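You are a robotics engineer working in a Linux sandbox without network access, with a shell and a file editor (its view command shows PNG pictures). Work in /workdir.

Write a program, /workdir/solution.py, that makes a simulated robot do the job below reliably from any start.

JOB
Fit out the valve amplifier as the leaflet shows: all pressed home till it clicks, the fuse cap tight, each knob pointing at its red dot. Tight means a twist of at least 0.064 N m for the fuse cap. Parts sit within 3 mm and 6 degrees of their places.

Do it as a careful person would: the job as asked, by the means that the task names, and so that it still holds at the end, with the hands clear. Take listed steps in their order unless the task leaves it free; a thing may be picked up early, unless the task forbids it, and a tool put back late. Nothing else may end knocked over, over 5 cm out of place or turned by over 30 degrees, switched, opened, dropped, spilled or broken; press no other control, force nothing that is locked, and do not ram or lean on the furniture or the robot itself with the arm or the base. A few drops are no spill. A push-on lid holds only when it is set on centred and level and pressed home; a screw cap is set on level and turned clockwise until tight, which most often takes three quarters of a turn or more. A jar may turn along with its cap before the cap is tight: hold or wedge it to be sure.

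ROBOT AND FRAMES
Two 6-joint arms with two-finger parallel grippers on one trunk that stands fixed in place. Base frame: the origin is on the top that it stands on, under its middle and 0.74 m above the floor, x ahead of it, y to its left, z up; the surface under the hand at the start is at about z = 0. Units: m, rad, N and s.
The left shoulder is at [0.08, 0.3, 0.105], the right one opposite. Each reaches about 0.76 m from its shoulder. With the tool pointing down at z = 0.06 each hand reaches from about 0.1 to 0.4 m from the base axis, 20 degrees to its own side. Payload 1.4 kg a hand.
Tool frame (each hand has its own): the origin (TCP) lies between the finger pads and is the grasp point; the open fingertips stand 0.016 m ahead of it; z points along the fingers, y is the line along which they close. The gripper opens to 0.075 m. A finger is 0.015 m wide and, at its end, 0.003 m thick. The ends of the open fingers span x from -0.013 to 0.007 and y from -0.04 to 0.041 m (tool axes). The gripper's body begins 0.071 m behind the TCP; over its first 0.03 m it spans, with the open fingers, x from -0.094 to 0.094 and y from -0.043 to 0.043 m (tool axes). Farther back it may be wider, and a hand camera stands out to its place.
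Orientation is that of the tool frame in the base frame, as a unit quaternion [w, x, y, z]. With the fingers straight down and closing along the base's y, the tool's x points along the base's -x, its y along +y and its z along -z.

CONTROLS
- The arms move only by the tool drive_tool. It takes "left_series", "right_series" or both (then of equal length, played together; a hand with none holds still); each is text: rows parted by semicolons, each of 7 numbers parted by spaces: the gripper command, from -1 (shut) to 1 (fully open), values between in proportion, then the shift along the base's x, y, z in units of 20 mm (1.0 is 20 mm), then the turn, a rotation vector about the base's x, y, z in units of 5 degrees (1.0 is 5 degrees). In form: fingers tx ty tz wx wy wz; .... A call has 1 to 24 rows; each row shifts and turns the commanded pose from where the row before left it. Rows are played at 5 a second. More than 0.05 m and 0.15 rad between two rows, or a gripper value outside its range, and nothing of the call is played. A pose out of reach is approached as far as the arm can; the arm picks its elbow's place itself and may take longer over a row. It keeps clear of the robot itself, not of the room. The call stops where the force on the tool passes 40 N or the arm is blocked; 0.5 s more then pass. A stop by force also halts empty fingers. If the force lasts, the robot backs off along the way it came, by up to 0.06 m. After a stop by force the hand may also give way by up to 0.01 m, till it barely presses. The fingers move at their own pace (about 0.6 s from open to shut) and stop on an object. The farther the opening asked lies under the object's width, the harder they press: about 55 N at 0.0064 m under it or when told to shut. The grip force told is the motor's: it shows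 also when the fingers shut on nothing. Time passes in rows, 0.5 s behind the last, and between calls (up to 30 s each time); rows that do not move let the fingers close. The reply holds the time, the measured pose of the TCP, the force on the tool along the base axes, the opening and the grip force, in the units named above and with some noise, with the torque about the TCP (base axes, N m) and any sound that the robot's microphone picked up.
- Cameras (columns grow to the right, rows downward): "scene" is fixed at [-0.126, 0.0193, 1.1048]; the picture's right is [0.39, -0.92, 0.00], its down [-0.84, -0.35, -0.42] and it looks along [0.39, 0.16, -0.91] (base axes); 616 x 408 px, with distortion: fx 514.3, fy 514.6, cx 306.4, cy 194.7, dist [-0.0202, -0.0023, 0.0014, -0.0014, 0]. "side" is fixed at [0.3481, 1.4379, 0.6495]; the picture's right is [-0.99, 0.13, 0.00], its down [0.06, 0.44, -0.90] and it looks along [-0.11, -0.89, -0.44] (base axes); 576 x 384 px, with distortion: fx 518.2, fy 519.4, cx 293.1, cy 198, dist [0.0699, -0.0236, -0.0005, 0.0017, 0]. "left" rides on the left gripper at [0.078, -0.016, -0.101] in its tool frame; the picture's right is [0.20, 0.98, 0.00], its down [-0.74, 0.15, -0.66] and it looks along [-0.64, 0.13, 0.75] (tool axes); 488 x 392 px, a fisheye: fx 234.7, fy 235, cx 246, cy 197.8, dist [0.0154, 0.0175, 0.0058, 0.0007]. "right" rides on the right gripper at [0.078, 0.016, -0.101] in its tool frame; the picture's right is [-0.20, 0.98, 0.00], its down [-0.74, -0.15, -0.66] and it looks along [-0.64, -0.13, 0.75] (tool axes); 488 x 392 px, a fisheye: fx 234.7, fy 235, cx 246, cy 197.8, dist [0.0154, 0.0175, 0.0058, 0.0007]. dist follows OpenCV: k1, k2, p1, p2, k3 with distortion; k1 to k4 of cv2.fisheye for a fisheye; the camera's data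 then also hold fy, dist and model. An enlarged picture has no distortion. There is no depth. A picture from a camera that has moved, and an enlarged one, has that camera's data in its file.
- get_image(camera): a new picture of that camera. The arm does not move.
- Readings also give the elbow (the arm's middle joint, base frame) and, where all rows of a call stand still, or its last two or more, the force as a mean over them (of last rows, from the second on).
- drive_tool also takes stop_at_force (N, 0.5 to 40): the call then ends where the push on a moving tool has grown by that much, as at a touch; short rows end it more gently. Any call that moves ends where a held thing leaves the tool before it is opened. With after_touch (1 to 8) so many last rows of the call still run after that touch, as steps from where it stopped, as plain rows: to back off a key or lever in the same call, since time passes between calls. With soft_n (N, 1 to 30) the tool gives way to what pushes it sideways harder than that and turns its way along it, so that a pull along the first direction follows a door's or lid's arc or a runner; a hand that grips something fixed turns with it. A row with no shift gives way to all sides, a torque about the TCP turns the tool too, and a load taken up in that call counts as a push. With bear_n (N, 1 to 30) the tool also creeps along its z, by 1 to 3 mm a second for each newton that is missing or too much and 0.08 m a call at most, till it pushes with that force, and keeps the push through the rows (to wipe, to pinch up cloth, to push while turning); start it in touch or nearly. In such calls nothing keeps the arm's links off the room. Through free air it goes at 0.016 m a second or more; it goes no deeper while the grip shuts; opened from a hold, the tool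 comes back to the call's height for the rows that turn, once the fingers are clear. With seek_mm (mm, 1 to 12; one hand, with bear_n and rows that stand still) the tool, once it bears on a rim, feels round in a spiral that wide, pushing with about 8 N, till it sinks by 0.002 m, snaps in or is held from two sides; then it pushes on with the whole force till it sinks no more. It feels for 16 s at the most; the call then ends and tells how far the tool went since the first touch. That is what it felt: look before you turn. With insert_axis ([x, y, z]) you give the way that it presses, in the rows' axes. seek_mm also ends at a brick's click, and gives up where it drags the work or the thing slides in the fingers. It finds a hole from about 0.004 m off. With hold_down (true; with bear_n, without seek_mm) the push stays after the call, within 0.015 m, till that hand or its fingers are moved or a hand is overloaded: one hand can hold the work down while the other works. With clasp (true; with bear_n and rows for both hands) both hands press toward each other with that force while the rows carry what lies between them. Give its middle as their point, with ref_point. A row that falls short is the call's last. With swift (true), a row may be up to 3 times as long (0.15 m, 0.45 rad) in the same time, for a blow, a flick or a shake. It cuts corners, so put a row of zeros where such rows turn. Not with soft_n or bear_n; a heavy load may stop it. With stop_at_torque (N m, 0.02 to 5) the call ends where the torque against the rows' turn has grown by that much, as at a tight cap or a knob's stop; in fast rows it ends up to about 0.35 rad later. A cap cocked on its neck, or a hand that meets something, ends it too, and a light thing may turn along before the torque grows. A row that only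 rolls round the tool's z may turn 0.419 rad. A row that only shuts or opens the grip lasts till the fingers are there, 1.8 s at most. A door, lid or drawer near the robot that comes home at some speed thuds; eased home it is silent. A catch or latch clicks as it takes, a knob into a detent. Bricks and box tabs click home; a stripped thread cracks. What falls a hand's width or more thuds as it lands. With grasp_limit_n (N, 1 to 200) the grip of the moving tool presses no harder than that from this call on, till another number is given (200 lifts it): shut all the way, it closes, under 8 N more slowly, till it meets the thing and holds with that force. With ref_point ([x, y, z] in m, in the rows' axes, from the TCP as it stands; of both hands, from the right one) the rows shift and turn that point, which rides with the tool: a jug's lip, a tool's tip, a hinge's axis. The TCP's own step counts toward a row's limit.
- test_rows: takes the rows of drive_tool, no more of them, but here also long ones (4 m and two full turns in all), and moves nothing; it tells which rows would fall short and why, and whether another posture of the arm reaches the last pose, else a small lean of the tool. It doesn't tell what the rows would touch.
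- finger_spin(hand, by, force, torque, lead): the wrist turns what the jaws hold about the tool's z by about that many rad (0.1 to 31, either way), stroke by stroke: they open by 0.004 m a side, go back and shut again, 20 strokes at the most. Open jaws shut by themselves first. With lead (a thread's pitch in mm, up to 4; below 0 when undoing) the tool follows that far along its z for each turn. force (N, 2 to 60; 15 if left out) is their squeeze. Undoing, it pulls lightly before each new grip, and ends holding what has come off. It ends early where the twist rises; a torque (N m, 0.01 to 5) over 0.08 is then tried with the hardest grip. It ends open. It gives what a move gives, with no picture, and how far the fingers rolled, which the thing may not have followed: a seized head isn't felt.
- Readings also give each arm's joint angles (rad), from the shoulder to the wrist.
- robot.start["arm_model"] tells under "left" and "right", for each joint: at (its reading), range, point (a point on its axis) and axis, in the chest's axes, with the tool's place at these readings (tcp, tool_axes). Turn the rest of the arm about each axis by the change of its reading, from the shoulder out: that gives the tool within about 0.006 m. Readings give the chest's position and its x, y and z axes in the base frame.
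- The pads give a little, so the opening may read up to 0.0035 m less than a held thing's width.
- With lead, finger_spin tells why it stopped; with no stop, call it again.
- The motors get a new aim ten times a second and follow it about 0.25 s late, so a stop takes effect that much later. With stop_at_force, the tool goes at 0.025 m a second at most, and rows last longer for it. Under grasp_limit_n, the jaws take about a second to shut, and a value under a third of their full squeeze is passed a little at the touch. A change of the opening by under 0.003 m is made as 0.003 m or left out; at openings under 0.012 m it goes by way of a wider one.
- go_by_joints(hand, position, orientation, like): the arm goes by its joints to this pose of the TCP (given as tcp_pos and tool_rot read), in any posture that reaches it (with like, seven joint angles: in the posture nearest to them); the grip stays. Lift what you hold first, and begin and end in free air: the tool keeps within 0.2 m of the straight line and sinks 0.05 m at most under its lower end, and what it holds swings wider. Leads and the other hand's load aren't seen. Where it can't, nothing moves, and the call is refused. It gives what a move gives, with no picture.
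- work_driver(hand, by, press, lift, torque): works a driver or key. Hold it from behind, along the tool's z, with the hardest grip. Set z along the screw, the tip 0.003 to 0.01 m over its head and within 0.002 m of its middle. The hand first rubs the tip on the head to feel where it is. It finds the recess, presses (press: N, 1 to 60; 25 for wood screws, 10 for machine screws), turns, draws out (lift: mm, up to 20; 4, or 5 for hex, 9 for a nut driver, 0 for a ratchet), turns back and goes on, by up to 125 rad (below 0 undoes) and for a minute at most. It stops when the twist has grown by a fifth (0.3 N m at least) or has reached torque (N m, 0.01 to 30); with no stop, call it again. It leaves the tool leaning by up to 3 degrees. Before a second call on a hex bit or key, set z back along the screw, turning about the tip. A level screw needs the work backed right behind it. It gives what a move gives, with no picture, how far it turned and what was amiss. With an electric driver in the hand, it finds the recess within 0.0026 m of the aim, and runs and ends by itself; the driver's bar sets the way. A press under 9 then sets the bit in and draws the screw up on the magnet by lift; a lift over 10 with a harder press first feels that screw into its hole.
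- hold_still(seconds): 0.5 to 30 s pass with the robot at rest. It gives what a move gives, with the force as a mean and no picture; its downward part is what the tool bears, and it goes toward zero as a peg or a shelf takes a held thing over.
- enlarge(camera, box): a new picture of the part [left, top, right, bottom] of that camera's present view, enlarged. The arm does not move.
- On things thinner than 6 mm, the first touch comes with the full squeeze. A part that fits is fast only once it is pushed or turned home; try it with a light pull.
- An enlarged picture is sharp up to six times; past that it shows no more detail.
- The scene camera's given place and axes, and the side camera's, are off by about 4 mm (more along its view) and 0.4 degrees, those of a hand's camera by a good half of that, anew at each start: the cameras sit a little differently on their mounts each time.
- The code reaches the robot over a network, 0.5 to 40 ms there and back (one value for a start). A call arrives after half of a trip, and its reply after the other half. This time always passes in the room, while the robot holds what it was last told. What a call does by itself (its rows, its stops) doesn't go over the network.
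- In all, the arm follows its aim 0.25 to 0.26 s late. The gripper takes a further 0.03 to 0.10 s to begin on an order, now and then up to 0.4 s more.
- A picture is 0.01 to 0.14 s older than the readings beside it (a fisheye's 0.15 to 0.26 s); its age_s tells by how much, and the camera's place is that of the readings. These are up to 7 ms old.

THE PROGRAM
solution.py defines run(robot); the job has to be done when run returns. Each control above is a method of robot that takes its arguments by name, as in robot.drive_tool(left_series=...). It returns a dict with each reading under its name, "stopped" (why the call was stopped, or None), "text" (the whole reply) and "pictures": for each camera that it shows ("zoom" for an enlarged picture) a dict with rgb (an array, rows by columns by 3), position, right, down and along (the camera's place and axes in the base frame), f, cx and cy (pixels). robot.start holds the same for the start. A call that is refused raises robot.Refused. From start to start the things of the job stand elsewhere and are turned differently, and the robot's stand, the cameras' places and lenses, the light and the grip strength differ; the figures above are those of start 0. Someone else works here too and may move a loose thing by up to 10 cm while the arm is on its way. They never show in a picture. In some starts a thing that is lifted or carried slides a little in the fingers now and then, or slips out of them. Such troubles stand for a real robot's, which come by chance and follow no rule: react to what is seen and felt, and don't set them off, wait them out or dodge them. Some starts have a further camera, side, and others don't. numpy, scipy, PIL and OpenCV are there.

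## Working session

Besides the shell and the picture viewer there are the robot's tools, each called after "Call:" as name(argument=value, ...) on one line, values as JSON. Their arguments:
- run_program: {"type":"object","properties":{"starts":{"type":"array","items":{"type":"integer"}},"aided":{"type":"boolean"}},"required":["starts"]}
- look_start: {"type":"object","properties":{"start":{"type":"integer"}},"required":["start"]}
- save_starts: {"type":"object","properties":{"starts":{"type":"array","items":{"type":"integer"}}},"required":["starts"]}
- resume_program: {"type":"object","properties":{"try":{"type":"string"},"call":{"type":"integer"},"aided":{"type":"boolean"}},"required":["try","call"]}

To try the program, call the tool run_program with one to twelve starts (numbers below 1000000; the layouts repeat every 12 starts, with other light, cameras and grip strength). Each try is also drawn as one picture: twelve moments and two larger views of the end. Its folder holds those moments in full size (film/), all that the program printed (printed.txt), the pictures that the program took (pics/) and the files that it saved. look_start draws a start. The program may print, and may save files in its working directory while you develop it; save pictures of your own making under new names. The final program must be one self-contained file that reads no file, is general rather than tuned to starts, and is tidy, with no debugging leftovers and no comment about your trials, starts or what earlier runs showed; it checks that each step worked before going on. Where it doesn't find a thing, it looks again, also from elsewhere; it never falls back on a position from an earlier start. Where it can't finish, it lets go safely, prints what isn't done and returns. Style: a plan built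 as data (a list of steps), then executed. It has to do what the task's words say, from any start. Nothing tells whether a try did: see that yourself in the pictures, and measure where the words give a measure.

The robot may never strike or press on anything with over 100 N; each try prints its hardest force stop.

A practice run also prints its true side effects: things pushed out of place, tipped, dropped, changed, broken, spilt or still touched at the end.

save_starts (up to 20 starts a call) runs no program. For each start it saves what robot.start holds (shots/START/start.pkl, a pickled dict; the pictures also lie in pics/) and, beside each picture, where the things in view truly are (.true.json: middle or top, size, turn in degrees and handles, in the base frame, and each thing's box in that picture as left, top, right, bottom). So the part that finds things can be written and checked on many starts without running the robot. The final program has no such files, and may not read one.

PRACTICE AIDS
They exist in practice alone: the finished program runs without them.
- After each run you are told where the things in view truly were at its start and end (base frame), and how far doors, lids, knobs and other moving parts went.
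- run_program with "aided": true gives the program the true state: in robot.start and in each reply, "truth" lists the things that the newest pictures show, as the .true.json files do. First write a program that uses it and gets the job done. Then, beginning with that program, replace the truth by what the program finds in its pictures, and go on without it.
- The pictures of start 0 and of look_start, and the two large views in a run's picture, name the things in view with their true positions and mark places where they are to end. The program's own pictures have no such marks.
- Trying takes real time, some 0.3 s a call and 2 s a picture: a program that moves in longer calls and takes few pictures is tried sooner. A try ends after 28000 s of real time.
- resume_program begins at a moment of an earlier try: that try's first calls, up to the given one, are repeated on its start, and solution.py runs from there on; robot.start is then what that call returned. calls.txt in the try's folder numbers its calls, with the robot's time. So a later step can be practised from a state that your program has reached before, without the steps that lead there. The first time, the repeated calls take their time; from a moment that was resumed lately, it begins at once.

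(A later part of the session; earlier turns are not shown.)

```bash
cd /workdir; head -420 runs/021_start9/printed.txt | cut -c1-200
```

```text
       fit#0 find_mount  @5 share 0.70 n 280 step [ 3.7 -4.  -3. ] [0.2 0.  0.2]
       fit#1 find_mount  @9 share 0.76 n 280 step [ 0.2 -0.  -0.3] [ 0. -0.  0.]
       fit#2 find_mount  @15 share 0.63 n 280 step [-2.3 -0.4  4.2] [-0.1  0.   0.1]
       fit#3 find_mount  @19 share 0.70 n 280 step [ 0.2  0.1 -0.5] [-0.   0.  -0.1]
 locate(chassis, [[ 0.05 -0.75]
 [ 0.5   0.75]]) @20 t 21 cpu 0
    search() -> like 0.44 scene at [ 292. -220.   53.] axis [-0. -0.  1.]
 locate(parts board, [[ 0.05 -0.75]
 [ 0.5   0.75]]) @22 t 21 cpu 8
    search() -> like 0.40 scene at [ 267. -550.   15.] axis [-0. -0.  1.]
 locate(valve block, [[ 0.05 -0.75]
 [ 0.5   0.75]]) @24 t 21 cpu 13
    search() -> like 0.22 scene at [248.  52.  16.] axis [-0. -0.  1.]
 locate(leaflet, [[ 0.4  -0.75]
 [ 0.7   0.75]]) @26 t 21 cpu 19
    search() -> like 0.57 scene at [ 565. -415.   -2.] axis [-0.01  0.01  1.  ]
carry_out(rectifier valve) @28 t 21 cpu 21
 look_over(parts board) @28 t 21 cpu 21
    vantage([ 0.27 -0.55  0.02]) -> right
       fit#4 sight parts board @31 share 0.58 n 1209 step [-2.7 -3.3 -3. ] [-0.4 -2.3  3.7]
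       fit#5 gauge valve shield @32 share 0.80 n 142 step [ 0.3 -0.2 -0.1] [-0.1 -0.   0. ]
    gauge(right, valve shield) -> 0.40 [ 0.3 -0.2 -0.1] [-0.1 -0.   0. ]
       fit#6 gauge valve shield @33 share 0.90 n 142 step [0.2 0.1 0.4] [ 0.  -0.2  0. ]
    gauge(right, valve shield) -> 0.49 [0.2 0.1 0.4] [ 0.  -0.2  0. ]
       fit#7 gauge fuse @34 share 0.56 n 53 step [ 0.6 -0.1  0. ] [0.3 0.5 0. ]
    gauge(right, fuse) -> 0.18 [ 0.6 -0.1  0. ] [0.3 0.5 0. ]
       fit#8 gauge fuse cap @35 share 0.85 n 74 step [-0.1  0.   0.8] [ 0.1  0.6 -0. ]
    gauge(right, fuse cap) -> 0.49 [-0.1  0.   0.8] [ 0.1  0.6 -0. ]
       fit#9 gauge pilot lens @36 share 0.91 n 10 step [ 0.3 -0.1  0. ] [ 0.1  0.  -0. ]
    gauge(right, pilot lens) -> 0.00 [ 0.3 -0.1  0. ] [ 0.1  0.  -0. ]
    lose(pilot lens) @36 t 45 cpu 22
       fit#10 gauge knob @37 share 0.82 n 138 step [ 0.4 -0.2  0.2] [-0.5 -0.2 -0.4]
    gauge(right, knob) -> 0.33 [ 0.4 -0.2  0.2] [-0.5 -0.2 -0.4]
       fit#11 gauge knob @38 share 0.79 n 156 step [ 0.4 -0.2  0.4] [-0.4 -0.3 -0.1]
    gauge(right, knob) -> 0.31 [ 0.4 -0.2  0.4] [-0.4 -0.3 -0.1]
       fit#12 gauge knob @39 share 0.79 n 166 step [ 0.3 -0.1  0.5] [-0.3 -0.2  0.1]
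    gauge(right, knob) -> 0.31 [ 0.3 -0.1  0.5] [-0.3 -0.2  0.1]
 look_over(valve block) @39 t 45 cpu 22
    vantage([0.25 0.05 0.02]) -> left
       fit#13 sight valve block @44 share 0.48 n 1730 step [32.3 -9.2 14.7] [ 1.3 -5.4  1.2]
       fit#14 gauge output valve @45 share 0.06 n 335 step [0.5 1.9 1.1] [-2.4  0.1  0. ]
    gauge(left, output valve) -> 0.02 [0.5 1.9 1.1] [-2.4  0.1  0. ]
    lose(output valve) @45 t 58 cpu 23
       fit#15 gauge output valve @46 share 0.75 n 327 step [-0.5  0.2  0.3] [ 0.   0.4 -0. ]
    gauge(left, output valve) -> 0.32 [-0.5  0.2  0.3] [ 0.   0.4 -0. ]
       fit#16 gauge rectifier valve @47 share 0.70 n 354 step [-0.5  0.1  0.3] [ 0.1  0.2 -0. ]
    gauge(left, rectifier valve) -> 0.27 [-0.5  0.1  0.3] [ 0.1  0.2 -0. ]
       fit#17 gauge preamp valve @48 share 0.63 n 49 step [0.1 0.2 0.1] [ 0.2 -0.2  0. ]
    gauge(left, preamp valve) -> 0.11 [0.1 0.2 0.1] [ 0.2 -0.2  0. ]
       fit#18 gauge preamp valve @49 share 0.68 n 276 step [-0.2  0.3 -0.1] [ 0.2  0.1 -0. ]
    gauge(left, preamp valve) -> 0.23 [-0.2  0.3 -0.1] [ 0.2  0.1 -0. ]
 hunt(output valve) @49 t 58 cpu 24
    vantage([0.19 0.08 0.  ]) -> left
       fit#19 sight valve block @52 share 0.52 n 1400 step [-2.1  0.8  2.2] [-0.4 -0.4  0.3]
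    search() -> like 0.24 left at [103. 124.  16.] axis [ 0.77  0.64 -0.02]
       fit#20 sight output valve 0 @53 share 0.55 n 542 step [0.2 0.1 0.4] [ 0.3  0.  -0.1]
 hunt(pilot lens) @53 t 65 cpu 31
    vantage([ 0.29 -0.49  0.  ]) -> right
       fit#21 sight parts board @58 share 0.56 n 1118 step [-0.2  0.5  0.2] [-0.2 -0.3  0.3]
    search() -> like 0.24 right at [ 294. -486.   27.] axis [-0.44 -0.9  -0.01]
    vantage([ 0.34 -0.49  0.  ]) -> right
       fit#22 sight parts board @63 share 0.56 n 1239 step [ 6.1 -2.1 -0.6] [-1.  -0.4  0.1]
    search() -> like 0.23 right at [ 289. -490.   28.] axis [-0.07 -1.   -0.01]
    vantage([ 0.13 -0.49  0.  ]) -> right
       fit#23 sight parts board @68 share 0.60 n 1147 step [ 0.8 -1.2 -1.4] [-0.5 -0.2  0.1]
    search() -> like 0.37 right at [ 293. -495.   29.] axis [-0.98 -0.22  0.01]
       fit#24 sight pilot lens 9 @69 share 0.39 n 82 step [0.  1.3 1.6] [-0.3 -0.   0. ]
    choose() -> [right rectifier valve cost 0.7 lean 10 on chassis]
 take([right rectifier valve cost 0.7 lean 10 on chassis]) @69 t 111 cpu 42
       fit#25 sight valve block @74 share 0.43 n 1540 step [-3.8 -3.1  3.6] [-0.1  1.1 -0.2]
       fit#26 sight rectifier valve 2 @74 share 0.50 n 702 step [-0.1 -0.   0.1] [-0.  -0.1  0. ]
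    choose() -> [right rectifier valve cost 0.7 lean 10 on chassis]
       fit#27 sight valve block @78 share 0.46 n 1182 step [-0.1 -0.2 -0.4] [-0.2 -0.1 -0.2]
       fit#28 sight rectifier valve 2 @78 share 0.52 n 718 step [-0.1  0.2 -0. ] [0.  0.1 0. ]
       fit#29 sight valve block @82 share 0.45 n 1175 step [-0.2  0.   0.2] [-0.   0.1 -0.1]
       fit#30 sight rectifier valve 2 @82 share 0.50 n 720 step [-0.  0.  0.] [-0.  0.  0.]
       fit#31 sight valve block @89 share 0.46 n 1013 step [-1.  -1.3  0.1] [0.  0.1 0.1]
       fit#32 sight rectifier valve 2 @89 share 0.50 n 726 step [-0.1  0.  -0.1] [ 0.   0.1 -0. ]
 fit(rectifier valve, rectifier valve) @97 t 144 cpu 44
    choose() -> [right rectifier valve cost 0.4 lean 10 on chassis]
       fit#33 sight chassis @101 share 0.64 n 629 step [ 4.1 -0.8 -0.9] [-0.2  0.1  0.4]
       fit#34 watch rectifier valve @101 share 0.56 n 702 step [ 0.2 -0.1  0.1] [ 0.1 -0.2 -0. ]
       fit#35 watch rectifier valve @101 share 0.56 n 702 step [ 0.2 -0.1  0.1] [ 0.1 -0.2 -0. ]
   watch([right rectifier valve cost 0.4 lean 10 on chassis]) -> [35.5 11.4 89.2] tilt [-0.8 -6.7] yaw -60.1 inhand [ 0.2 -0.1  0.1] [ 0.1 -0.2 -0. ] w 29.4
    choose() -> [right rectifier valve cost 0.5 lean 10 on chassis]
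       fit#36 sight chassis @105 share 0.58 n 1145 step [-0.7 -0.7 -0.4] [-0.1 -0.1  0.1]
       fit#37 watch rectifier valve @105 share 0.52 n 702 step [ 0.2 -0.1  0.1] [ 0.1 -0.2 -0. ]
       fit#38 watch rectifier valve @105 share 0.52 n 702 step [ 0.2 -0.1  0.1] [ 0.1 -0.2 -0. ]
   watch([right rectifier valve cost 0.5 lean 10 on chassis]) -> [-1.3 -0.4 24.2] tilt [0.3 0.4] yaw -60.0 inhand [ 0.2 -0.1  0.1] [-0.1 -0.1 -0. ] w 29.4 TRUE [ 0.2 -0.7] z 23 tilt 1 yaw -60
       fit#39 sight chassis @111 share 0.57 n 1088 step [-0.5 -0.  -0.1] [ 0.  -0.   0.1]
       fit#40 watch rectifier valve @111 share 0.52 n 700 step [ 0.  -0.   0.1] [ 0.2 -0.1 -0. ]
       fit#41 watch rectifier valve @111 share 0.52 n 700 step [ 0.  -0.   0.1] [ 0.2 -0.  -0. ]
   watch([right rectifier valve cost 0.5 lean 10 on chassis]) -> [-0.3 -0.4 14.8] tilt [0.1 0.1] yaw -60.1 inhand [ 0.2 -0.2  0.2] [-0. -0. -0.] w 29.4 TRUE [0.5 0.3] z 14 tilt 0 yaw -60
     push 2 @116 [-1.   0.2 10.3] tilt [-0.   0.2] yaw -59.6 F [-0.82, -0.13, -0.79]
     push 2 @117 [-0.9  0.  10.1] tilt [-0.   0.2] yaw -59.6 F [0.1, 0.34, 1.12]
     push 2.5 @118 [-0.6 -0.2  9.5] tilt [-0.   0.1] yaw -59.6 F [0.48, 0.34, 1.96]
     push 4 @119 [-0.9  0.5  9. ] tilt [0.1 0.2] yaw -59.6 F [-0.96, -0.34, 2.76]
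     push 6 @120 [-0.9  0.2  8. ] tilt [0.1 0.2] yaw -59.6 F [0.36, 0.44, 4.95]
     push 8 @121 [-0.9  0.2  6.5] tilt [0.2 0.2] yaw -59.7 F [0.98, 0.3, 7.55]
     push 10 @122 [-0.9  0.3  5.8] tilt [0.2 0.2] yaw -59.8 F [-0.48, 0.32, 8.65]
     push 12 @123 [-1.4  0.4  5. ] tilt [0.2 0.3] yaw -59.7 F [0.01, 0.06, 11.2]
     push 14 @124 [-1.3  0.8  4.5] tilt [ 0.2 -0. ] yaw -59.7 F [-0.36, -0.14, 13.17]
     push 16 @125 [-1.1  0.6  4.1] tilt [0.2 0.1] yaw -59.7 F [-0.24, -0.27, 14.51]
     push 18 @126 [-1.3  0.3  3.6] tilt [0.2 0.2] yaw -59.8 F [0.35, 0.28, 16.58]
     push 20 @127 [-1.2  0.6  1.4] tilt [0.2 0.3] yaw -59.6 F [0.53, 0.03, 16.94]
   !128 drive_tool ['heard: snap']
     push 22 @128 [-1.1  0.6 -0.8] tilt [0.4 0.3] yaw -59.6 F [0.08, -0.58, 20.71]
     push 11 @129 [-1.   0.9 -0.2] tilt [0.4 0.1] yaw -59.6 F [-0.36, -0.03, 9.75]
       fit#42 sight chassis @137 share 0.52 n 1344 step [ 0.6  0.1 -0.5] [-0. -0. -0.]
       fit#43 gauge rectifier valve @137 share 0.51 n 672 step [-0.  -0.1  0.8] [ 0.2 -0.4  0. ]
    gauge(right, rectifier valve) -> 0.28 [-0.  -0.1  0.8] [ 0.2 -0.4  0. ]
   inspect([right rectifier valve cost 0.5 lean 10 on chassis]) ->  TRUE [-0.5  0.6] z -1 tilt 0 yaw -60
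carry_out(middle output valve) @137 t 183 cpu 46
    choose() -> [right output valve cost 2.3 lean 30 on chassis]
 take([right output valve cost 2.3 lean 30 on chassis]) @137 t 183 cpu 46
       fit#44 sight valve block @141 share 0.40 n 481 step [-0.3  1.5 -0.3] [ 0.1  0.1 -0.1]
       fit#45 sight output valve 1 @141 share 0.55 n 682 step [ 0.1  0.1 -0. ] [ 0. -0. -0.]
    choose() -> [right output valve cost 2.3 lean 30 on chassis]
       fit#46 sight valve block @145 share 0.48 n 364 step [0.  0.1 0.7] [-0.2  0.2  0. ]
       fit#47 sight output valve 1 @145 share 0.54 n 694 step [-0.2  0.1 -0.2] [ 0.2 -0.  -0.1]
       fit#48 sight valve block @152 share 0.49 n 372 step [-1.1 -0.6 -0.6] [-0.   0.1  0.1]
       fit#49 sight output valve 1 @152 share 0.54 n 696 step [-0.1 -0.3  0.2] [ 0.  -0.1  0. ]
       fit#50 sight valve block @159 share 0.52 n 422 step [0.2 0.6 0.1] [ 0.1  0.1 -0.1]
       fit#51 sight output valve 1 @159 share 0.46 n 770 step [-0.1  0.3  0.2] [0.  0.1 0. ]
 fit(output valve, middle output valve) @167 t 207 cpu 48
    choose() -> [right output valve cost 1.1 lean 30 on chassis]
       fit#52 sight chassis @171 share 0.55 n 1271 step [ 1.6  0.1 -0.4] [-0.  -0.2 -0.2]
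       fit#53 watch output valve @171 share 0.46 n 674 step [-0.1  0.4 -0. ] [-0.4 -0.2 -0. ]
       fit#54 watch output valve @171 share 0.47 n 672 step [-0.1  0.4 -0.1] [-0.4 -0.2 -0. ]
   watch([right output valve cost 1.1 lean 30 on chassis]) -> [ 0.7  1.5 91.1] tilt [ 0.2 -0.4] yaw -104.8 inhand [-0.1  0.4 -0. ] [-0.4 -0.2 -0. ] w 28.7 TRUE [-1.7  0.4] z 90 tilt 1 yaw -105
    choose() -> [right output valve cost 1.0 lean 31 on chassis]
       fit#55 sight chassis @175 share 0.52 n 1192 step [ 0.1  0.  -0.3] [ 0.  -0.2 -0. ]
       fit#56 watch output valve @175 share 0.44 n 672 step [ 0.1  0.1 -0. ] [-0.2  0.1 -0. ]
       fit#57 watch output valve @175 share 0.41 n 674 step [-0.4  0.5 -0. ] [ 1.1  1.3 -0. ]
   watch([right output valve cost 1.0 lean 31 on chassis]) -> [-1.1  0.5 26. ] tilt [-0.2  0.1] yaw -105.2 inhand [-0.1 -0.1 -0. ] [-0.2  0.1 -0. ] w 28.7 TRUE [-2.3 -1.6] z 25 tilt 1 yaw -105
       fit#58 sight chassis @180 share 0.52 n 1095 step [-0.3  0.1  0.2] [0.  0.1 0. ]
       fit#59 watch output valve @180 share 0.41 n 674 step [-0.2  0.3  0.1] [ 1.2  1.4 -0. ]
       fit#60 watch output valve @180 share 0.41 n 674 step [-0.2  0.3  0.2] [ 1.4  1.5 -0. ]
   watch([right output valve cost 1.0 lean 31 on chassis]) -> [ 0.1 -0.9 14.5] tilt [-1.8 -0.6] yaw -105.2 inhand [-0.3  0.2  0.1] [ 1.2  1.2 -0. ] w 28.7 TRUE [-1.1 -0.9] z 14 tilt 1 yaw -105
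     push 2 @182 [-2.6 -0.1 10.6] tilt [0.3 0.8] yaw -104.8 F [-0.1, 0.07, -0.36]
     push 2 @183 [-2.2 -0.5 10.5] tilt [0.4 0.7] yaw -104.7 F [-0.38, 0.67, 2.4]
     push 2.5 @184 [-2.5 -0.5 10.3] tilt [0.4 1. ] yaw -104.7 F [-1.11, 0.06, 1.8]
     push 2 stir 3 @185 [0.5 0.1 8.6] tilt [0.5 0.8] yaw -104.9 F [-0.37, -0.26, 1.31]
     push 2 @186 [0.5 0.2 8.5] tilt [0.5 0.8] yaw -104.9 F [0.33, 0.46, 2.44]
     push 2.5 @187 [0.2 0.1 8. ] tilt [0.5 0.4] yaw -104.8 F [0.3, 0.71, 3.25]
     push 4 @188 [0.2 0.  7.8] tilt [0.5 0.5] yaw -104.8 F [-0.8, -0.28, 2.9]
     push 6 @189 [-0.   0.3  6.5] tilt [0.5 0.7] yaw -104.7 F [-0.21, -0.23, 5.71]
     push 8 @190 [-0.4  0.9  5.1] tilt [0.7 0.6] yaw -104.7 F [0.21, 0.44, 7.86]
     push 10 @191 [-0.5  0.7  4.3] tilt [0.9 0.8] yaw -104.8 F [-0.9, -0.46, 9.64]
     push 12 @192 [-0.7  1.3  3.6] tilt [0.8 0.8] yaw -104.7 F [-0.26, 0.04, 12.52]
     push 14 @193 [-1.1  1.7  3.2] tilt [0.9 0.9] yaw -104.8 F [-1.07, -0.41, 13.85]
     push 16 @194 [-1.2  1.5  2.6] tilt [1.  0.8] yaw -104.7 F [-0.71, -0.18, 15.13]
     push 18 @195 [-1.4  1.7  2.1] tilt [1. 1.] yaw -104.7 F [-1.17, -0.38, 17.0]
   !196 drive_tool ['heard: snap']
     push 20 @196 [-1.9  1.5 -1.6] tilt [1.  0.9] yaw -105.0 F [-0.86, 0.19, 17.96]
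     push 10 @197 [-0.5  0.7 -1.1] tilt [0.9 0.8] yaw -105.1 F [-1.19, 0.4, 10.84]
       fit#61 sight chassis @205 share 0.43 n 1699 step [ 0.6  0.  -0.5] [-0.  -0.1  0.1]
       fit#62 gauge output valve @205 share 0.50 n 680 step [-0.4  0.1  1.4] [-1.2  0.6 -0. ]
    gauge(right, output valve) -> 0.31 [-0.4  0.1  1.4] [-1.2  0.6 -0. ]
   inspect([right output valve cost 1.0 lean 31 on chassis]) ->  TRUE [0.5 0.8] z -1 tilt 2 yaw -105
carry_out(left output valve) @205 t 252 cpu 50
    choose() -> [left output valve cost 4.1 lean 65 on valve block]
 take([left output valve cost 4.1 lean 65 on valve block]) @205 t 252 cpu 51
       fit#63 sight valve block @212 share 0.62 n 1053 step [-1.5 -4.5 -0.1] [-0.4 -0.2 -0.1]
       fit#64 sight output valve 0 @212 share 0.62 n 584 step [-0.3 -0.2  0.3] [-0.4  0.   0.1]
    choose() -> [left output valve cost 4.1 lean 65 on valve block]
       fit#65 sight valve block @216 share 0.70 n 700 step [-0.9 -0.2  0.4] [-0.   0.1  0.2]
       fit#66 sight output valve 0 @216 share 0.59 n 536 step [0.  0.1 0.1] [ 0.1  0.  -0. ]
       fit#67 sight valve block @223 share 0.70 n 567 step [-0.  -0.1 -0.1] [-0.   0.1 -0.1]
       fit#68 sight output valve 0 @223 share 0.55 n 588 step [-0.2 -0.1 -0.1] [-0.1  0.1  0. ]
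       fit#69 sight valve block @230 share 0.85 n 303 step [-0.8  0.7  0.4] [0.2 0.2 0.2]
       fit#70 sight output valve 0 @230 share 0.54 n 582 step [-0.7  0.2  0.1] [0.1 0.3 0. ]
 put_down(output valve) @236 t 285 cpu 53
    choose() -> [left output valve cost 0.1 lean 65 on valve block]
    choose() -> [left output valve cost 0.1 lean 65 on valve block]
       fit#71 sight valve block @240 share 0.66 n 712 step [ 2.3 -0.2  1.2] [ 0.1 -0.5  0.3]
       fit#72 watch output valve @240 share 0.53 n 508 step [-1.1  0.1 -0.2] [0.  1.1 0. ]
       fit#73 watch output valve @240 share 0.54 n 490 step [-1.1  0.1 -0.2] [0.  1.1 0. ]
   watch([left output valve cost 0.1 lean 65 on valve block]) -> [-1.3  4.4 85.4] tilt [1.8 1. ] yaw 59.4 inhand [-1.1  0.1 -0.2] [0.  1.1 0. ] w 28.7
    choose() -> [left output valve cost 0.1 lean 66 on valve block]
       fit#74 sight valve block @244 share 0.69 n 1159 step [-0.3  0.7 -0.1] [-0.1 -0.1  0.3]
       fit#75 watch output valve @244 share 0.54 n 492 step [ 0.1 -0.1  0. ] [-0.2  0.   0. ]
       fit#76 watch output valve @244 share 0.54 n 492 step [ 0.1 -0.1  0. ] [-0.2  0.   0. ]
   watch([left output valve cost 0.1 lean 66 on valve block]) -> [-0.5 -0.5 25. ] tilt [-0.5  0.3] yaw 59.5 inhand [ 0.1 -0.2  0. ] [-0.2  0.   0. ] w 28.7
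< truncated lines 186-258 >
... chassis]
       fit#110 sight chassis @367 share 0.49 n 2155 step [-0.4 -0.2 -0.4] [ 0.1  0.1 -0.1]
       fit#111 watch preamp valve @367 share 0.42 n 526 step [0.3 0.  0.2] [ 0.2  0.1 -0. ]
       fit#112 watch preamp valve @367 share 0.42 n 526 step [0.3 0.  0.2] [ 0.3  0.1 -0. ]
   watch([right preamp valve cost 0.9 lean 30 on chassis]) -> [-0.3 -0.4 22.3] tilt [-0.1  0.1] yaw -60.1 inhand [ 0.2 -0.2  0.2] [ 0.1  0.1 -0. ] w 19.2 TRUE [ 0.7 -1.2] z 22 tilt 1 yaw -60
       fit#113 sight chassis @374 share 0.49 n 2066 step [-0.7 -0.1  0.4] [ 0.  -0.1  0.2]
       fit#114 watch preamp valve @374 share 0.39 n 526 step [-0.1  0.3 -0.1] [ 0.2 -0.1 -0. ]
       fit#115 watch preamp valve @374 share 0.39 n 524 step [-0.1  0.3 -0.1] [ 0.2 -0.1 -0. ]
   watch([right preamp valve cost 0.9 lean 30 on chassis]) -> [ 0.8 -1.  11.9] tilt [-0.1 -0.2] yaw -60.1 inhand [ 0.  -0.   0.1] [ 0.1  0.1 -0. ] w 19.2 TRUE [ 0.9 -0.2] z 12 tilt 0 yaw -60
     push 2 @378 [-2.4 -2.2  6.6] tilt [-0.3  1. ] yaw -59.8 F [-0.34, -0.14, 0.95]
     push 2 @379 [ 1.1 -0.3  6.7] tilt [-0.2  0. ] yaw -59.8 F [-0.72, 0.24, 2.11]
     push 2.5 @380 [ 0.9 -0.1  6.7] tilt [-0.2  0. ] yaw -59.8 F [-0.14, 0.05, 2.41]
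     push 2 stir 3 @381 [ 1.  -0.2  6.6] tilt [-0.2  0. ] yaw -60.2 F [0.1, 0.4, 1.45]
     push 2 @382 [0.7 0.1 6.5] tilt [-0.2  0. ] yaw -60.0 F [0.25, -0.09, 2.99]
     push 2.5 @383 [0.1 0.4 6.4] tilt [-0.2  0. ] yaw -60.0 F [0.45, -0.32, 2.92]
     push 4 @384 [ 0.6 -0.2  5.7] tilt [-0.1  0.1] yaw -59.9 F [-0.35, -0.19, 3.16]
     push 6 @385 [-0.3  0.1  4.9] tilt [-0.2  0. ] yaw -59.9 F [0.24, -0.37, 6.11]
     push 8 @386 [-0.2 -0.3  4.5] tilt [-0.2  0.2] yaw -59.8 F [0.19, 0.24, 8.13]
     push 10 @387 [-0.5  0.1  4. ] tilt [-0.2  0.1] yaw -60.0 F [-0.59, -0.46, 9.56]
     push 12 @388 [-1.  -0.2  2.8] tilt [-0.3  0.2] yaw -59.9 F [0.37, 0.45, 10.64]
     push 14 @389 [-1.1 -0.9  2. ] tilt [-0.2  0.2] yaw -60.2 F [0.21, 0.06, 13.18]
     push 16 @390 [-2.1  0.1 -0.3] tilt [-0.2  0.7] yaw -59.8 F [0.07, -0.21, 15.1]
   !391 drive_tool ['heard: snap', 'stopped in row 3 (right hand): the force on the tool passed its limit at 40 N (the readings are from after the stop); the commanded pose is now the measured one']
inner preamp valve: the right arm was stopped: stopped in row 3 (right hand): the force on the tool passed its limit at 40 N (the readings are from after the stop); the commanded pose is now the measu
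 back_off() @391 t 443 cpu 64
   !394 drive_tool ['heard: pop']
 fit(preamp valve, inner preamp valve) @394 t 449 cpu 64
    choose() -> [right preamp valve cost 0.9 lean 29 on chassis]
       fit#116 sight chassis @398 share 0.50 n 2483 step [-0.2 -0.2 -0.2] [0.1 0.  0. ]
       fit#117 watch preamp valve @398 share 0.43 n 524 step [0.1 0.2 0.1] [ 0.3  0.1 -0. ]
       fit#118 watch preamp valve @398 share 0.43 n 524 step [0.1 0.2 0.1] [ 0.3  0.1 -0. ]
   watch([right preamp valve cost 0.9 lean 29 on chassis]) -> [ 0.1 -0.7 82. ] tilt [-0.1  0.2] yaw -60.1 inhand [-0.1  0.   0.1] [ 0.1  0.2 -0. ] w 19.2 TRUE [ 0.7 -1.2] z 82 tilt 0 yaw -60
    choose() -> [right preamp valve cost 0.9 lean 29 on chassis]
       fit#119 sight chassis @402 share 0.49 n 2143 step [-0.2  0.1  0.2] [ 0.1 -0.1 -0. ]
       fit#120 watch preamp valve @402 share 0.43 n 526 step [0.2 0.2 0.1] [ 0.3  0.  -0. ]
       fit#121 watch preamp valve @402 share 0.43 n 526 step [0.3 0.1 0.1] [ 0.4  0.1 -0. ]
   watch([right preamp valve cost 0.9 lean 29 on chassis]) -> [-0.2  1.2 24.5] tilt [-0.1 -0.6] yaw -60.0 inhand [ 0.1 -0.   0.1] [ 0.2  0.1 -0. ] w 19.2 TRUE [-1.3 -0.6] z 24 tilt 0 yaw -59
       fit#122 sight chassis @409 share 0.48 n 2036 step [ 0.3 -0.4 -0.2] [ 0.1  0.  -0.1]
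       fit#123 watch preamp valve @409 share 0.40 n 526 step [ 0.2  0.2 -0.1] [ 0.2 -0.2 -0. ]
       fit#124 watch preamp valve @409 share 0.40 n 526 step [ 0.2  0.2 -0.1] [ 0.2 -0.3 -0. ]
   watch([right preamp valve cost 0.9 lean 29 on chassis]) -> [-0.1  0.4 12.1] tilt [-0.2  0.4] yaw -60.0 inhand [ 0.2 -0.1  0.1] [ 0.1  0.  -0. ] w 19.2 TRUE [-0.3 -0.9] z 12 tilt 1 yaw -59
     push 2 @414 [-4.  -3.6  7.3] tilt [-0.6  1.4] yaw -60.1 F [-0.47, 0.06, 0.3]
     push 2 @415 [-1.3 -0.9  6.9] tilt [-0.3  0.9] yaw -60.1 F [-0.51, -0.46, 1.5]
     push 2.5 @416 [-0.9 -0.9  6.9] tilt [-0.3  0.9] yaw -60.1 F [-0.56, 0.21, 2.61]
     push 2 stir 3 @417 [0.5 0.3 6.5] tilt [-0.2  0.9] yaw -60.0 F [-0.24, -0.26, 2.29]
     push 2 @418 [0.6 0.1 6.5] tilt [-0.2  0.9] yaw -60.0 F [-0.32, 0.2, 2.61]
     push 2.5 @419 [0.3 0.2 6.3] tilt [-0.2  0.8] yaw -60.0 F [-0.25, -0.41, 1.8]
     push 4 @420 [0.2 0.2 6.1] tilt [-0.1  0.7] yaw -60.0 F [-0.07, 0.2, 3.14]
     push 6 @421 [-0.2  0.6  5.1] tilt [-0.2  0.9] yaw -60.0 F [-0.12, -0.76, 4.99]
     push 8 @422 [0.1 0.1 4.8] tilt [-0.2  0.9] yaw -60.0 F [-0.33, 0.45, 7.39]
     push 10 @423 [-0.5  0.4  4.1] tilt [-0.3  0.9] yaw -60.0 F [-0.01, -0.25, 10.39]
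     push 12 @424 [-1.1  0.6  2.7] tilt [-0.2  1.1] yaw -59.9 F [0.73, 0.02, 10.58]
     push 14 @425 [-1.2  0.2  2. ] tilt [-0.1  1. ] yaw -60.0 F [0.13, 0.18, 14.07]
   !426 drive_tool ['heard: snap']
     push 16 @426 [-1.6 -0.9 -1.9] tilt [-0.4  1.6] yaw -60.1 F [-0.59, 0.29, 13.72]
     push 8 @427 [-0.4  0.4 -0.7] tilt [-0.1  0.9] yaw -60.1 F [-0.1, 0.09, 8.72]
       fit#125 sight chassis @435 share 0.47 n 2638 step [ 0.4 -0.2 -0.1] [ 0.  -0.1 -0.1]
       fit#126 gauge preamp valve @435 share 0.43 n 550 step [-0.1 -0.   0.8] [-1.9 -0.4 -0. ]
    gauge(right, preamp valve) -> 0.19 [-0.1 -0.   0.8] [-1.9 -0.4 -0. ]
   inspect([right preamp valve cost 0.9 lean 29 on chassis]) ->  TRUE [0.3 1. ] z -0 tilt 2 yaw -59
carry_out(outer preamp valve) @435 t 492 cpu 67
    choose() -> [right preamp valve cost 2.1 lean 10 on chassis]
 take([right preamp valve cost 2.1 lean 10 on chassis]) @435 t 492 cpu 67
       fit#127 sight valve block @439 share 0.70 n 259 step [ 1.3  1.3 -0. ] [ 0.1 -0.1  0.1]
       fit#128 sight preamp valve 4 @439 share 0.43 n 570 step [-0.1 -0.   0.1] [0.1 0.  0. ]
    choose() -> [right preamp valve cost 2.2 lean 10 on chassis]
       fit#129 sight valve block @443 share 0.73 n 209 step [0.3 0.5 0.7] [-0.2  0.  -0. ]
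       fit#130 sight preamp valve 4 @443 share 0.45 n 580 step [-0.1  0.1 -0.1] [0.1 0.1 0. ]
       fit#131 sight valve block @449 share 0.73 n 209 step [-0.3  0.1 -0.2] [-0.1 -0.  -0. ]
       fit#132 sight preamp valve 4 @449 share 0.45 n 580 step [-0.  0. -0.] [0.1 0.1 0. ]
       fit#133 sight valve block @456 share 0.67 n 198 step [-0.  -0.8  0.1] [-0.1  0.   0.2]
       fit#134 sight preamp valve 4 @456 share 0.49 n 592 step [-0.3 -0.5 -0. ] [-0.  -0.1  0. ]
 fit(preamp valve, outer preamp valve) @461 t 512 cpu 69
    choose() -> [right preamp valve cost 1.1 lean 10 on chassis]
       fit#135 sight chassis @465 share 0.45 n 1421 step [-0.7 -0.2 -0.3] [-0.3  0.   0.1]
       fit#136 watch preamp valve @465 share 0.39 n 476 step [0.  0.4 0.1] [0.6 0.1 0. ]
       fit#137 watch preamp valve @465 share 0.39 n 476 step [0.  0.4 0. ] [0.6 0.1 0. ]
   watch([right preamp valve cost 1.1 lean 10 on chassis]) -> [-0.1  1.3 87.4] tilt [ 1.1 -0.6] yaw 60.0 inhand [0.  0.4 0.1] [0.6 0.1 0. ] w 19.2 TRUE [-0.7  0.2] z 88 tilt 0 yaw 61
    choose() -> [right preamp valve cost 1.1 lean 9 on chassis]
       fit#138 sight chassis @469 share 0.48 n 1316 step [ 0.3 -0.1  0.2] [-0.1  0.   0.1]
       fit#139 watch preamp valve @469 share 0.34 n 478 step [ 0.2 -0.2  0.1] [-0.1 -0.   0. ]
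       fit#140 watch preamp valve @469 share 0.34 n 478 step [ 0.2 -0.2  0.2] [-0. -0.  0.]
   watch([right preamp valve cost 1.1 lean 9 on chassis]) -> [-0.  -0.  20.4] tilt [0.1 0.3] yaw 60.0 inhand [ 0.  -0.3  0.1] [-0.1  0.   0. ] w 19.2 TRUE [ 0.2 -0. ] z 20 tilt 1 yaw 61
       fit#141 sight chassis @476 share 0.47 n 1239 step [-0.8 -0.1  0.2] [-0.1 -0.1  0.1]
       fit#142 watch preamp valve @476 share 0.35 n 478 step [ 0.1 -0.2  0.1] [-0.1 -0.1  0. ]
       fit#143 watch preamp valve @476 share 0.35 n 478 step [ 0.1 -0.2  0.1] [-0.1 -0.1  0. ]
   watch([right preamp valve cost 1.1 lean 9 on chassis]) -> [ 0.6 -0.4 13.2] tilt [ 0.1 -0.5] yaw 59.6 inhand [ 0.  -0.5  0.3] [-0.2 -0.   0. ] w 19.2 TRUE [ 1.2 -0.3] z 13 tilt 0 yaw 60
     push 2 @481 [-1.6 -1.8  7.6] tilt [-0.2  0.5] yaw 59.8 F [0.2, 0.05, -0.13]
     push 2 @482 [-1.4 -1.2  7. ] tilt [-0.2  0.5] yaw 59.8 F [-0.06, -0.15, 0.36]
     push 2.5 @483 [ 0.  -0.1  6.8] tilt [-0.2  0.2] yaw 59.9 F [0.41, 0.35, 1.79]
     push 4 @484 [-0.2  0.1  6.4] tilt [0.  0.2] yaw 59.9 F [0.29, 0.66, 3.27]
     push 6 @485 [-0.2 -0.1  5.6] tilt [0.  0.3] yaw 59.9 F [-0.55, -0.54, 4.44]
     push 8 @486 [-0.2 -0.2  5.1] tilt [0.1 0.3] yaw 59.6 F [-0.04, 0.07, 7.69]
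     push 10 @487 [-0.8  0.3  4.7] tilt [0.1 0.4] yaw 59.9 F [-0.2, 0.09, 8.59]
     push 12 @488 [-0.6 -0.1  3.7] tilt [-0.   0.5] yaw 59.8 F [0.1, 0.31, 10.29]
     push 14 @489 [-0.4 -0.2  3.1] tilt [0.2 0.6] yaw 59.8 F [0.02, 0.59, 12.82]
     push 16 @490 [-1.2  0.1  2.3] tilt [0.1 0.4] yaw 59.9 F [0.29, 0.19, 15.22]
   !491 drive_tool ['heard: snap']
     push 18 @491 [-0.9 -0.4 -0.8] tilt [-0.   0.7] yaw 59.9 F [-0.53, 0.06, 15.27]
     push 9 @492 [-0.5 -0.2 -0.5] tilt [0.1 0.3] yaw 59.8 F [-0.13, -0.18, 8.59]
       fit#144 sight chassis @500 share 0.43 n 1574 step [ 0.1 -0.1  0.4] [-0.  -0.1  0.1]
       fit#145 gauge preamp valve @500 share 0.35 n 536 step [-0.1 -0.   0. ] [-0.   0.2  0. ]
    gauge(right, preamp valve) -> 0.14 [-0.1 -0.   0. ] [-0.   0.2  0. ]
   inspect([right preamp valve cost 1.1 lean 9 on chassis]) ->  TRUE [ 0.2 -0. ] z -0 tilt 0 yaw 61
carry_out(inner shield) @500 t 547 cpu 71
    choose() -> [right valve shield cost 3.3 lean 30 on chassis]
 take([right valve shield cost 3.3 lean 30 on chassis]) @500 t 547 cpu 71
       fit#146 sight parts board @505 share 0.57 n 920 step [ 2.  -0.7 -0.3] [-0.1 -0.5 -0.3]
       fit#147 sight valve shield 5 @505 share 0.61 n 336 step [-0.   0.1  0.3] [0.  0.1 0.1]
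    choose() -> [right valve shield cost 3.5 lean 30 on chassis]
       fit#148 sight parts board @509 share 0.61 n 469 step [ 0.6 -0.1 -0.1] [ 0.2 -0.2 -0.1]
       fit#149 sight valve shield 5 @509 share 0.55 n 336 step [0.  0.1 0.1] [-0.1  0.1 -0. ]
       fit#150 sight parts board @516 share 0.64 n 472 step [ 0.2 -0.1 -0.1] [ 0.1 -0.1 -0.1]
       fit#151 sight valve shield 5 @516 share 0.54 n 336 step [-0.  -0.1  0.2] [-0.1  0.1 -0. ]
       fit#152 sight parts board @523 share 0.62 n 487 step [-0.3  0.7 -0.3] [ 0.2 -0.3  0.2]
       fit#153 sight valve shield 5 @523 share 0.63 n 336 step [-0.   0.1  0.3] [-0.   0.2  0. ]
 fit(valve shield, inner shield) @531 t 574 cpu 73
    choose() -> [right valve shield cost 2.3 lean 30 on chassis]
       fit#154 sight chassis @535 share 0.40 n 2312 step [-0.8 -0.3  0.1] [-0.3  0.1  0. ]
       fit#155 watch valve shield @535 share 0.69 n 220 step [-0.  -0.4  0.1] [ 0.  -0.1  0. ]
       fit#156 watch valve shield @535 share 0.69 n 220 step [-0.  -0.4  0.1] [ 0.1 -0.1  0. ]
   watch([right valve shield cost 2.3 lean 30 on chassis]) -> [ -0.2  -2.1 137.1] tilt [-0.1 -0.9] yaw 45.2 inhand [-0.  -0.4  0.1] [ 0.  -0.1  0. ] w 25.5 TRUE [ 1.9 -0.5] z 137 tilt 0 yaw 45
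    choose() -> [right valve shield cost 2.4 lean 30 on chassis]
       fit#157 sight chassis @539 share 0.43 n 2653 step [-0.2 -0.4 -0.2] [-0.  -0.1  0. ]
       fit#158 watch valve shield @539 share 0.75 n 222 step [-0.1 -0.2  0. ] [ 0.1 -0.   0. ]
       fit#159 watch valve shield @539 share 0.75 n 222 step [-0.1 -0.2  0. ] [ 0.1 -0.   0. ]
   watch([right valve shield cost 2.4 lean 30 on chassis]) -> [ 0.7  0.3 75.7] tilt [ 0.2 -0.1] yaw 45.1 inhand [-0.2 -0.2  0. ] [0.1 0.1 0. ] w 25.5 TRUE [0.3 1. ] z 75 tilt 0 yaw 45
       fit#160 sight chassis @544 share 0.43 n 2716 step [-0.2  0.   0.2] [ 0.1  0.  -0. ]
       fit#161 watch valve shield @544 share 0.71 n 220 step [0.  0.1 0. ] [-0. -0.  0.]
       fit#162 watch valve shield @544 share 0.71 n 220 step [0.  0.1 0. ] [-0. -0.  0.]
   watch([right valve shield cost 2.4 lean 30 on chassis]) -> [-0.4  0.3 64.7] tilt [0.1 0.2] yaw 45.1 inhand [-0.1 -0.1  0. ] [0.1 0.1 0. ] w 25.5 TRUE [-0.   0.1] z 64 tilt 1 yaw 45
       fit#163 sight chassis @550 share 0.45 n 2300 step [ 0.   0.  -0.1] [0.2 0.  0. ]
       fit#164 watch valve shield @550 share 0.63 n 222 step [ 0.  -0.1  0. ] [ 0.1 -0.1  0. ]
       fit#165 watch valve shield @550 share 0.63 n 222 step [ 0.  -0.1  0. ] [ 0.1 -0.1  0. ]
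   watch([right valve shield cost 2.4 lean 30 on chassis]) -> [ 0.3  1.2 16.3] tilt [-0.   0.2] yaw 44.9 inhand [-0.1 -0.2  0. ] [0.1 0.  0. ] w 25.5 TRUE [-1.   0.3] z 15 tilt 0 yaw 45
     push 2 @555 [-0.9 -1.4 11. ] tilt [-0.2  0.4] yaw 45.1 F [0.87, 0.43, 0.53]
     push 2 @556 [-1.1 -1.   9.7] tilt [-0.2  0.5] yaw 45.1 F [0.34, 0.24, 0.24]
     push 2 @557 [-1.2 -0.9  9.5] tilt [-0.1  0.5] yaw 45.3 F [-0.02, 0.12, 2.52]
     push 2.5 @558 [-1.2 -1.   9.3] tilt [-0.1  0.4] yaw 45.1 F [-0.46, -0.36, 2.66]
     push 2 stir 3 @559 [-0.8 -0.2  6.3] tilt [-0.1  0.6] yaw 45.1 F [0.21, 0.2, 0.01]
     push 2 @560 [-0.8 -0.2  5.2] tilt [-0.1  0.6] yaw 45.1 F [0.33, 0.4, 0.31]
     push 2 @561 [-1.1 -0.1  4.2] tilt [-0.2  0.6] yaw 45.3 F [0.17, 0.48, 0.48]
     push 2 @562 [-0.9 -0.2  2.3] tilt [-0.2  0.8] yaw 45.2 F [0.21, 0.6, -0.12]
     push 2 @563 [-0.8 -0.   1.2] tilt [-0.2  0.8] yaw 45.2 F [0.15, 0.02, 1.55]
     push 2 @564 [0.2 0.1 1. ] tilt [-0.2  0.7] yaw 45.2 F [-0.51, 0.49, 2.02]
     push 2.5 @565 [0.1 0.  1. ] tilt [-0.   0.6] yaw 45.1 F [-0.1, 0.27, 1.74]
     push 4 @566 [-0.4  0.2  0.6] tilt [-0.   0.7] yaw 45.1 F [-0.24, 0.05, 3.99]
     push 6 @567 [-0.6  0.3  0.3] tilt [-0.   0.7] yaw 45.2 F [-0.41, -0.38, 7.24]
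     push 8 @568 [-0.6 -0.2 -0. ] tilt [-0.   0.8] yaw 45.1 F [-1.24, -0.58, 8.88]
     push 10 @569 [-1.  -0.1 -0.2] tilt [-0.   0.7] yaw 45.2 F [-0.22, 0.03, 9.98]
     push 12 @570 [-1.  -0.4 -0.4] tilt [-0.   0.7] yaw 45.2 F [-0.71, -0.26, 12.95]
     push 14 @571 [-1.7 -0.7 -1.1] tilt [-0.1  0.9] yaw 44.9 F [-0.13, -0.2, 14.46]
     push 16 @572 [-1.9 -1.6 -2.9] tilt [-0.2  1.2] yaw 45.1 F [-0.23, 0.16, 16.14]
     push 18 @573 [-3.3 -1.4 -3.7] tilt [-0.2  1.5] yaw 45.0 F [-0.6, -0.48, 18.46]
   !574 drive_tool ['heard: snap']
     push 20 @574 [-4.  -2.5 -4.7] tilt [-0.2  1.6] yaw 45.0 F [-1.94, 0.55, 18.55]
     push 10 @575 [-1.7 -0.7 -2.2] tilt [0.  0.8] yaw 44.9 F [-2.84, -1.15, 12.09]
       fit#166 sight chassis @583 share 0.36 n 3036 step [-0.6 -0.5 -0. ] [-0.1 -0.   0.1]
       fit#167 gauge valve shield @583 share 0.59 n 288 step [ 0.3 -0.8  0.2] [-0.2 -0.1 -0. ]
    gauge(right, valve shield) -> 0.38 [ 0.3 -0.8  0.2] [-0.2 -0.1 -0. ]
   inspect([right valve shield cost 2.4 lean 30 on chassis]) ->  TRUE [-0.   0.1] z -1 tilt 0 yaw 45
carry_out(outer shield) @583 t 632 cpu 76
    choose() -> [right valve shield cost 1.9 lean 10 on chassis]
 take([right valve shield cost 1.9 lean 10 on chassis]) @583 t 632 cpu 76
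```

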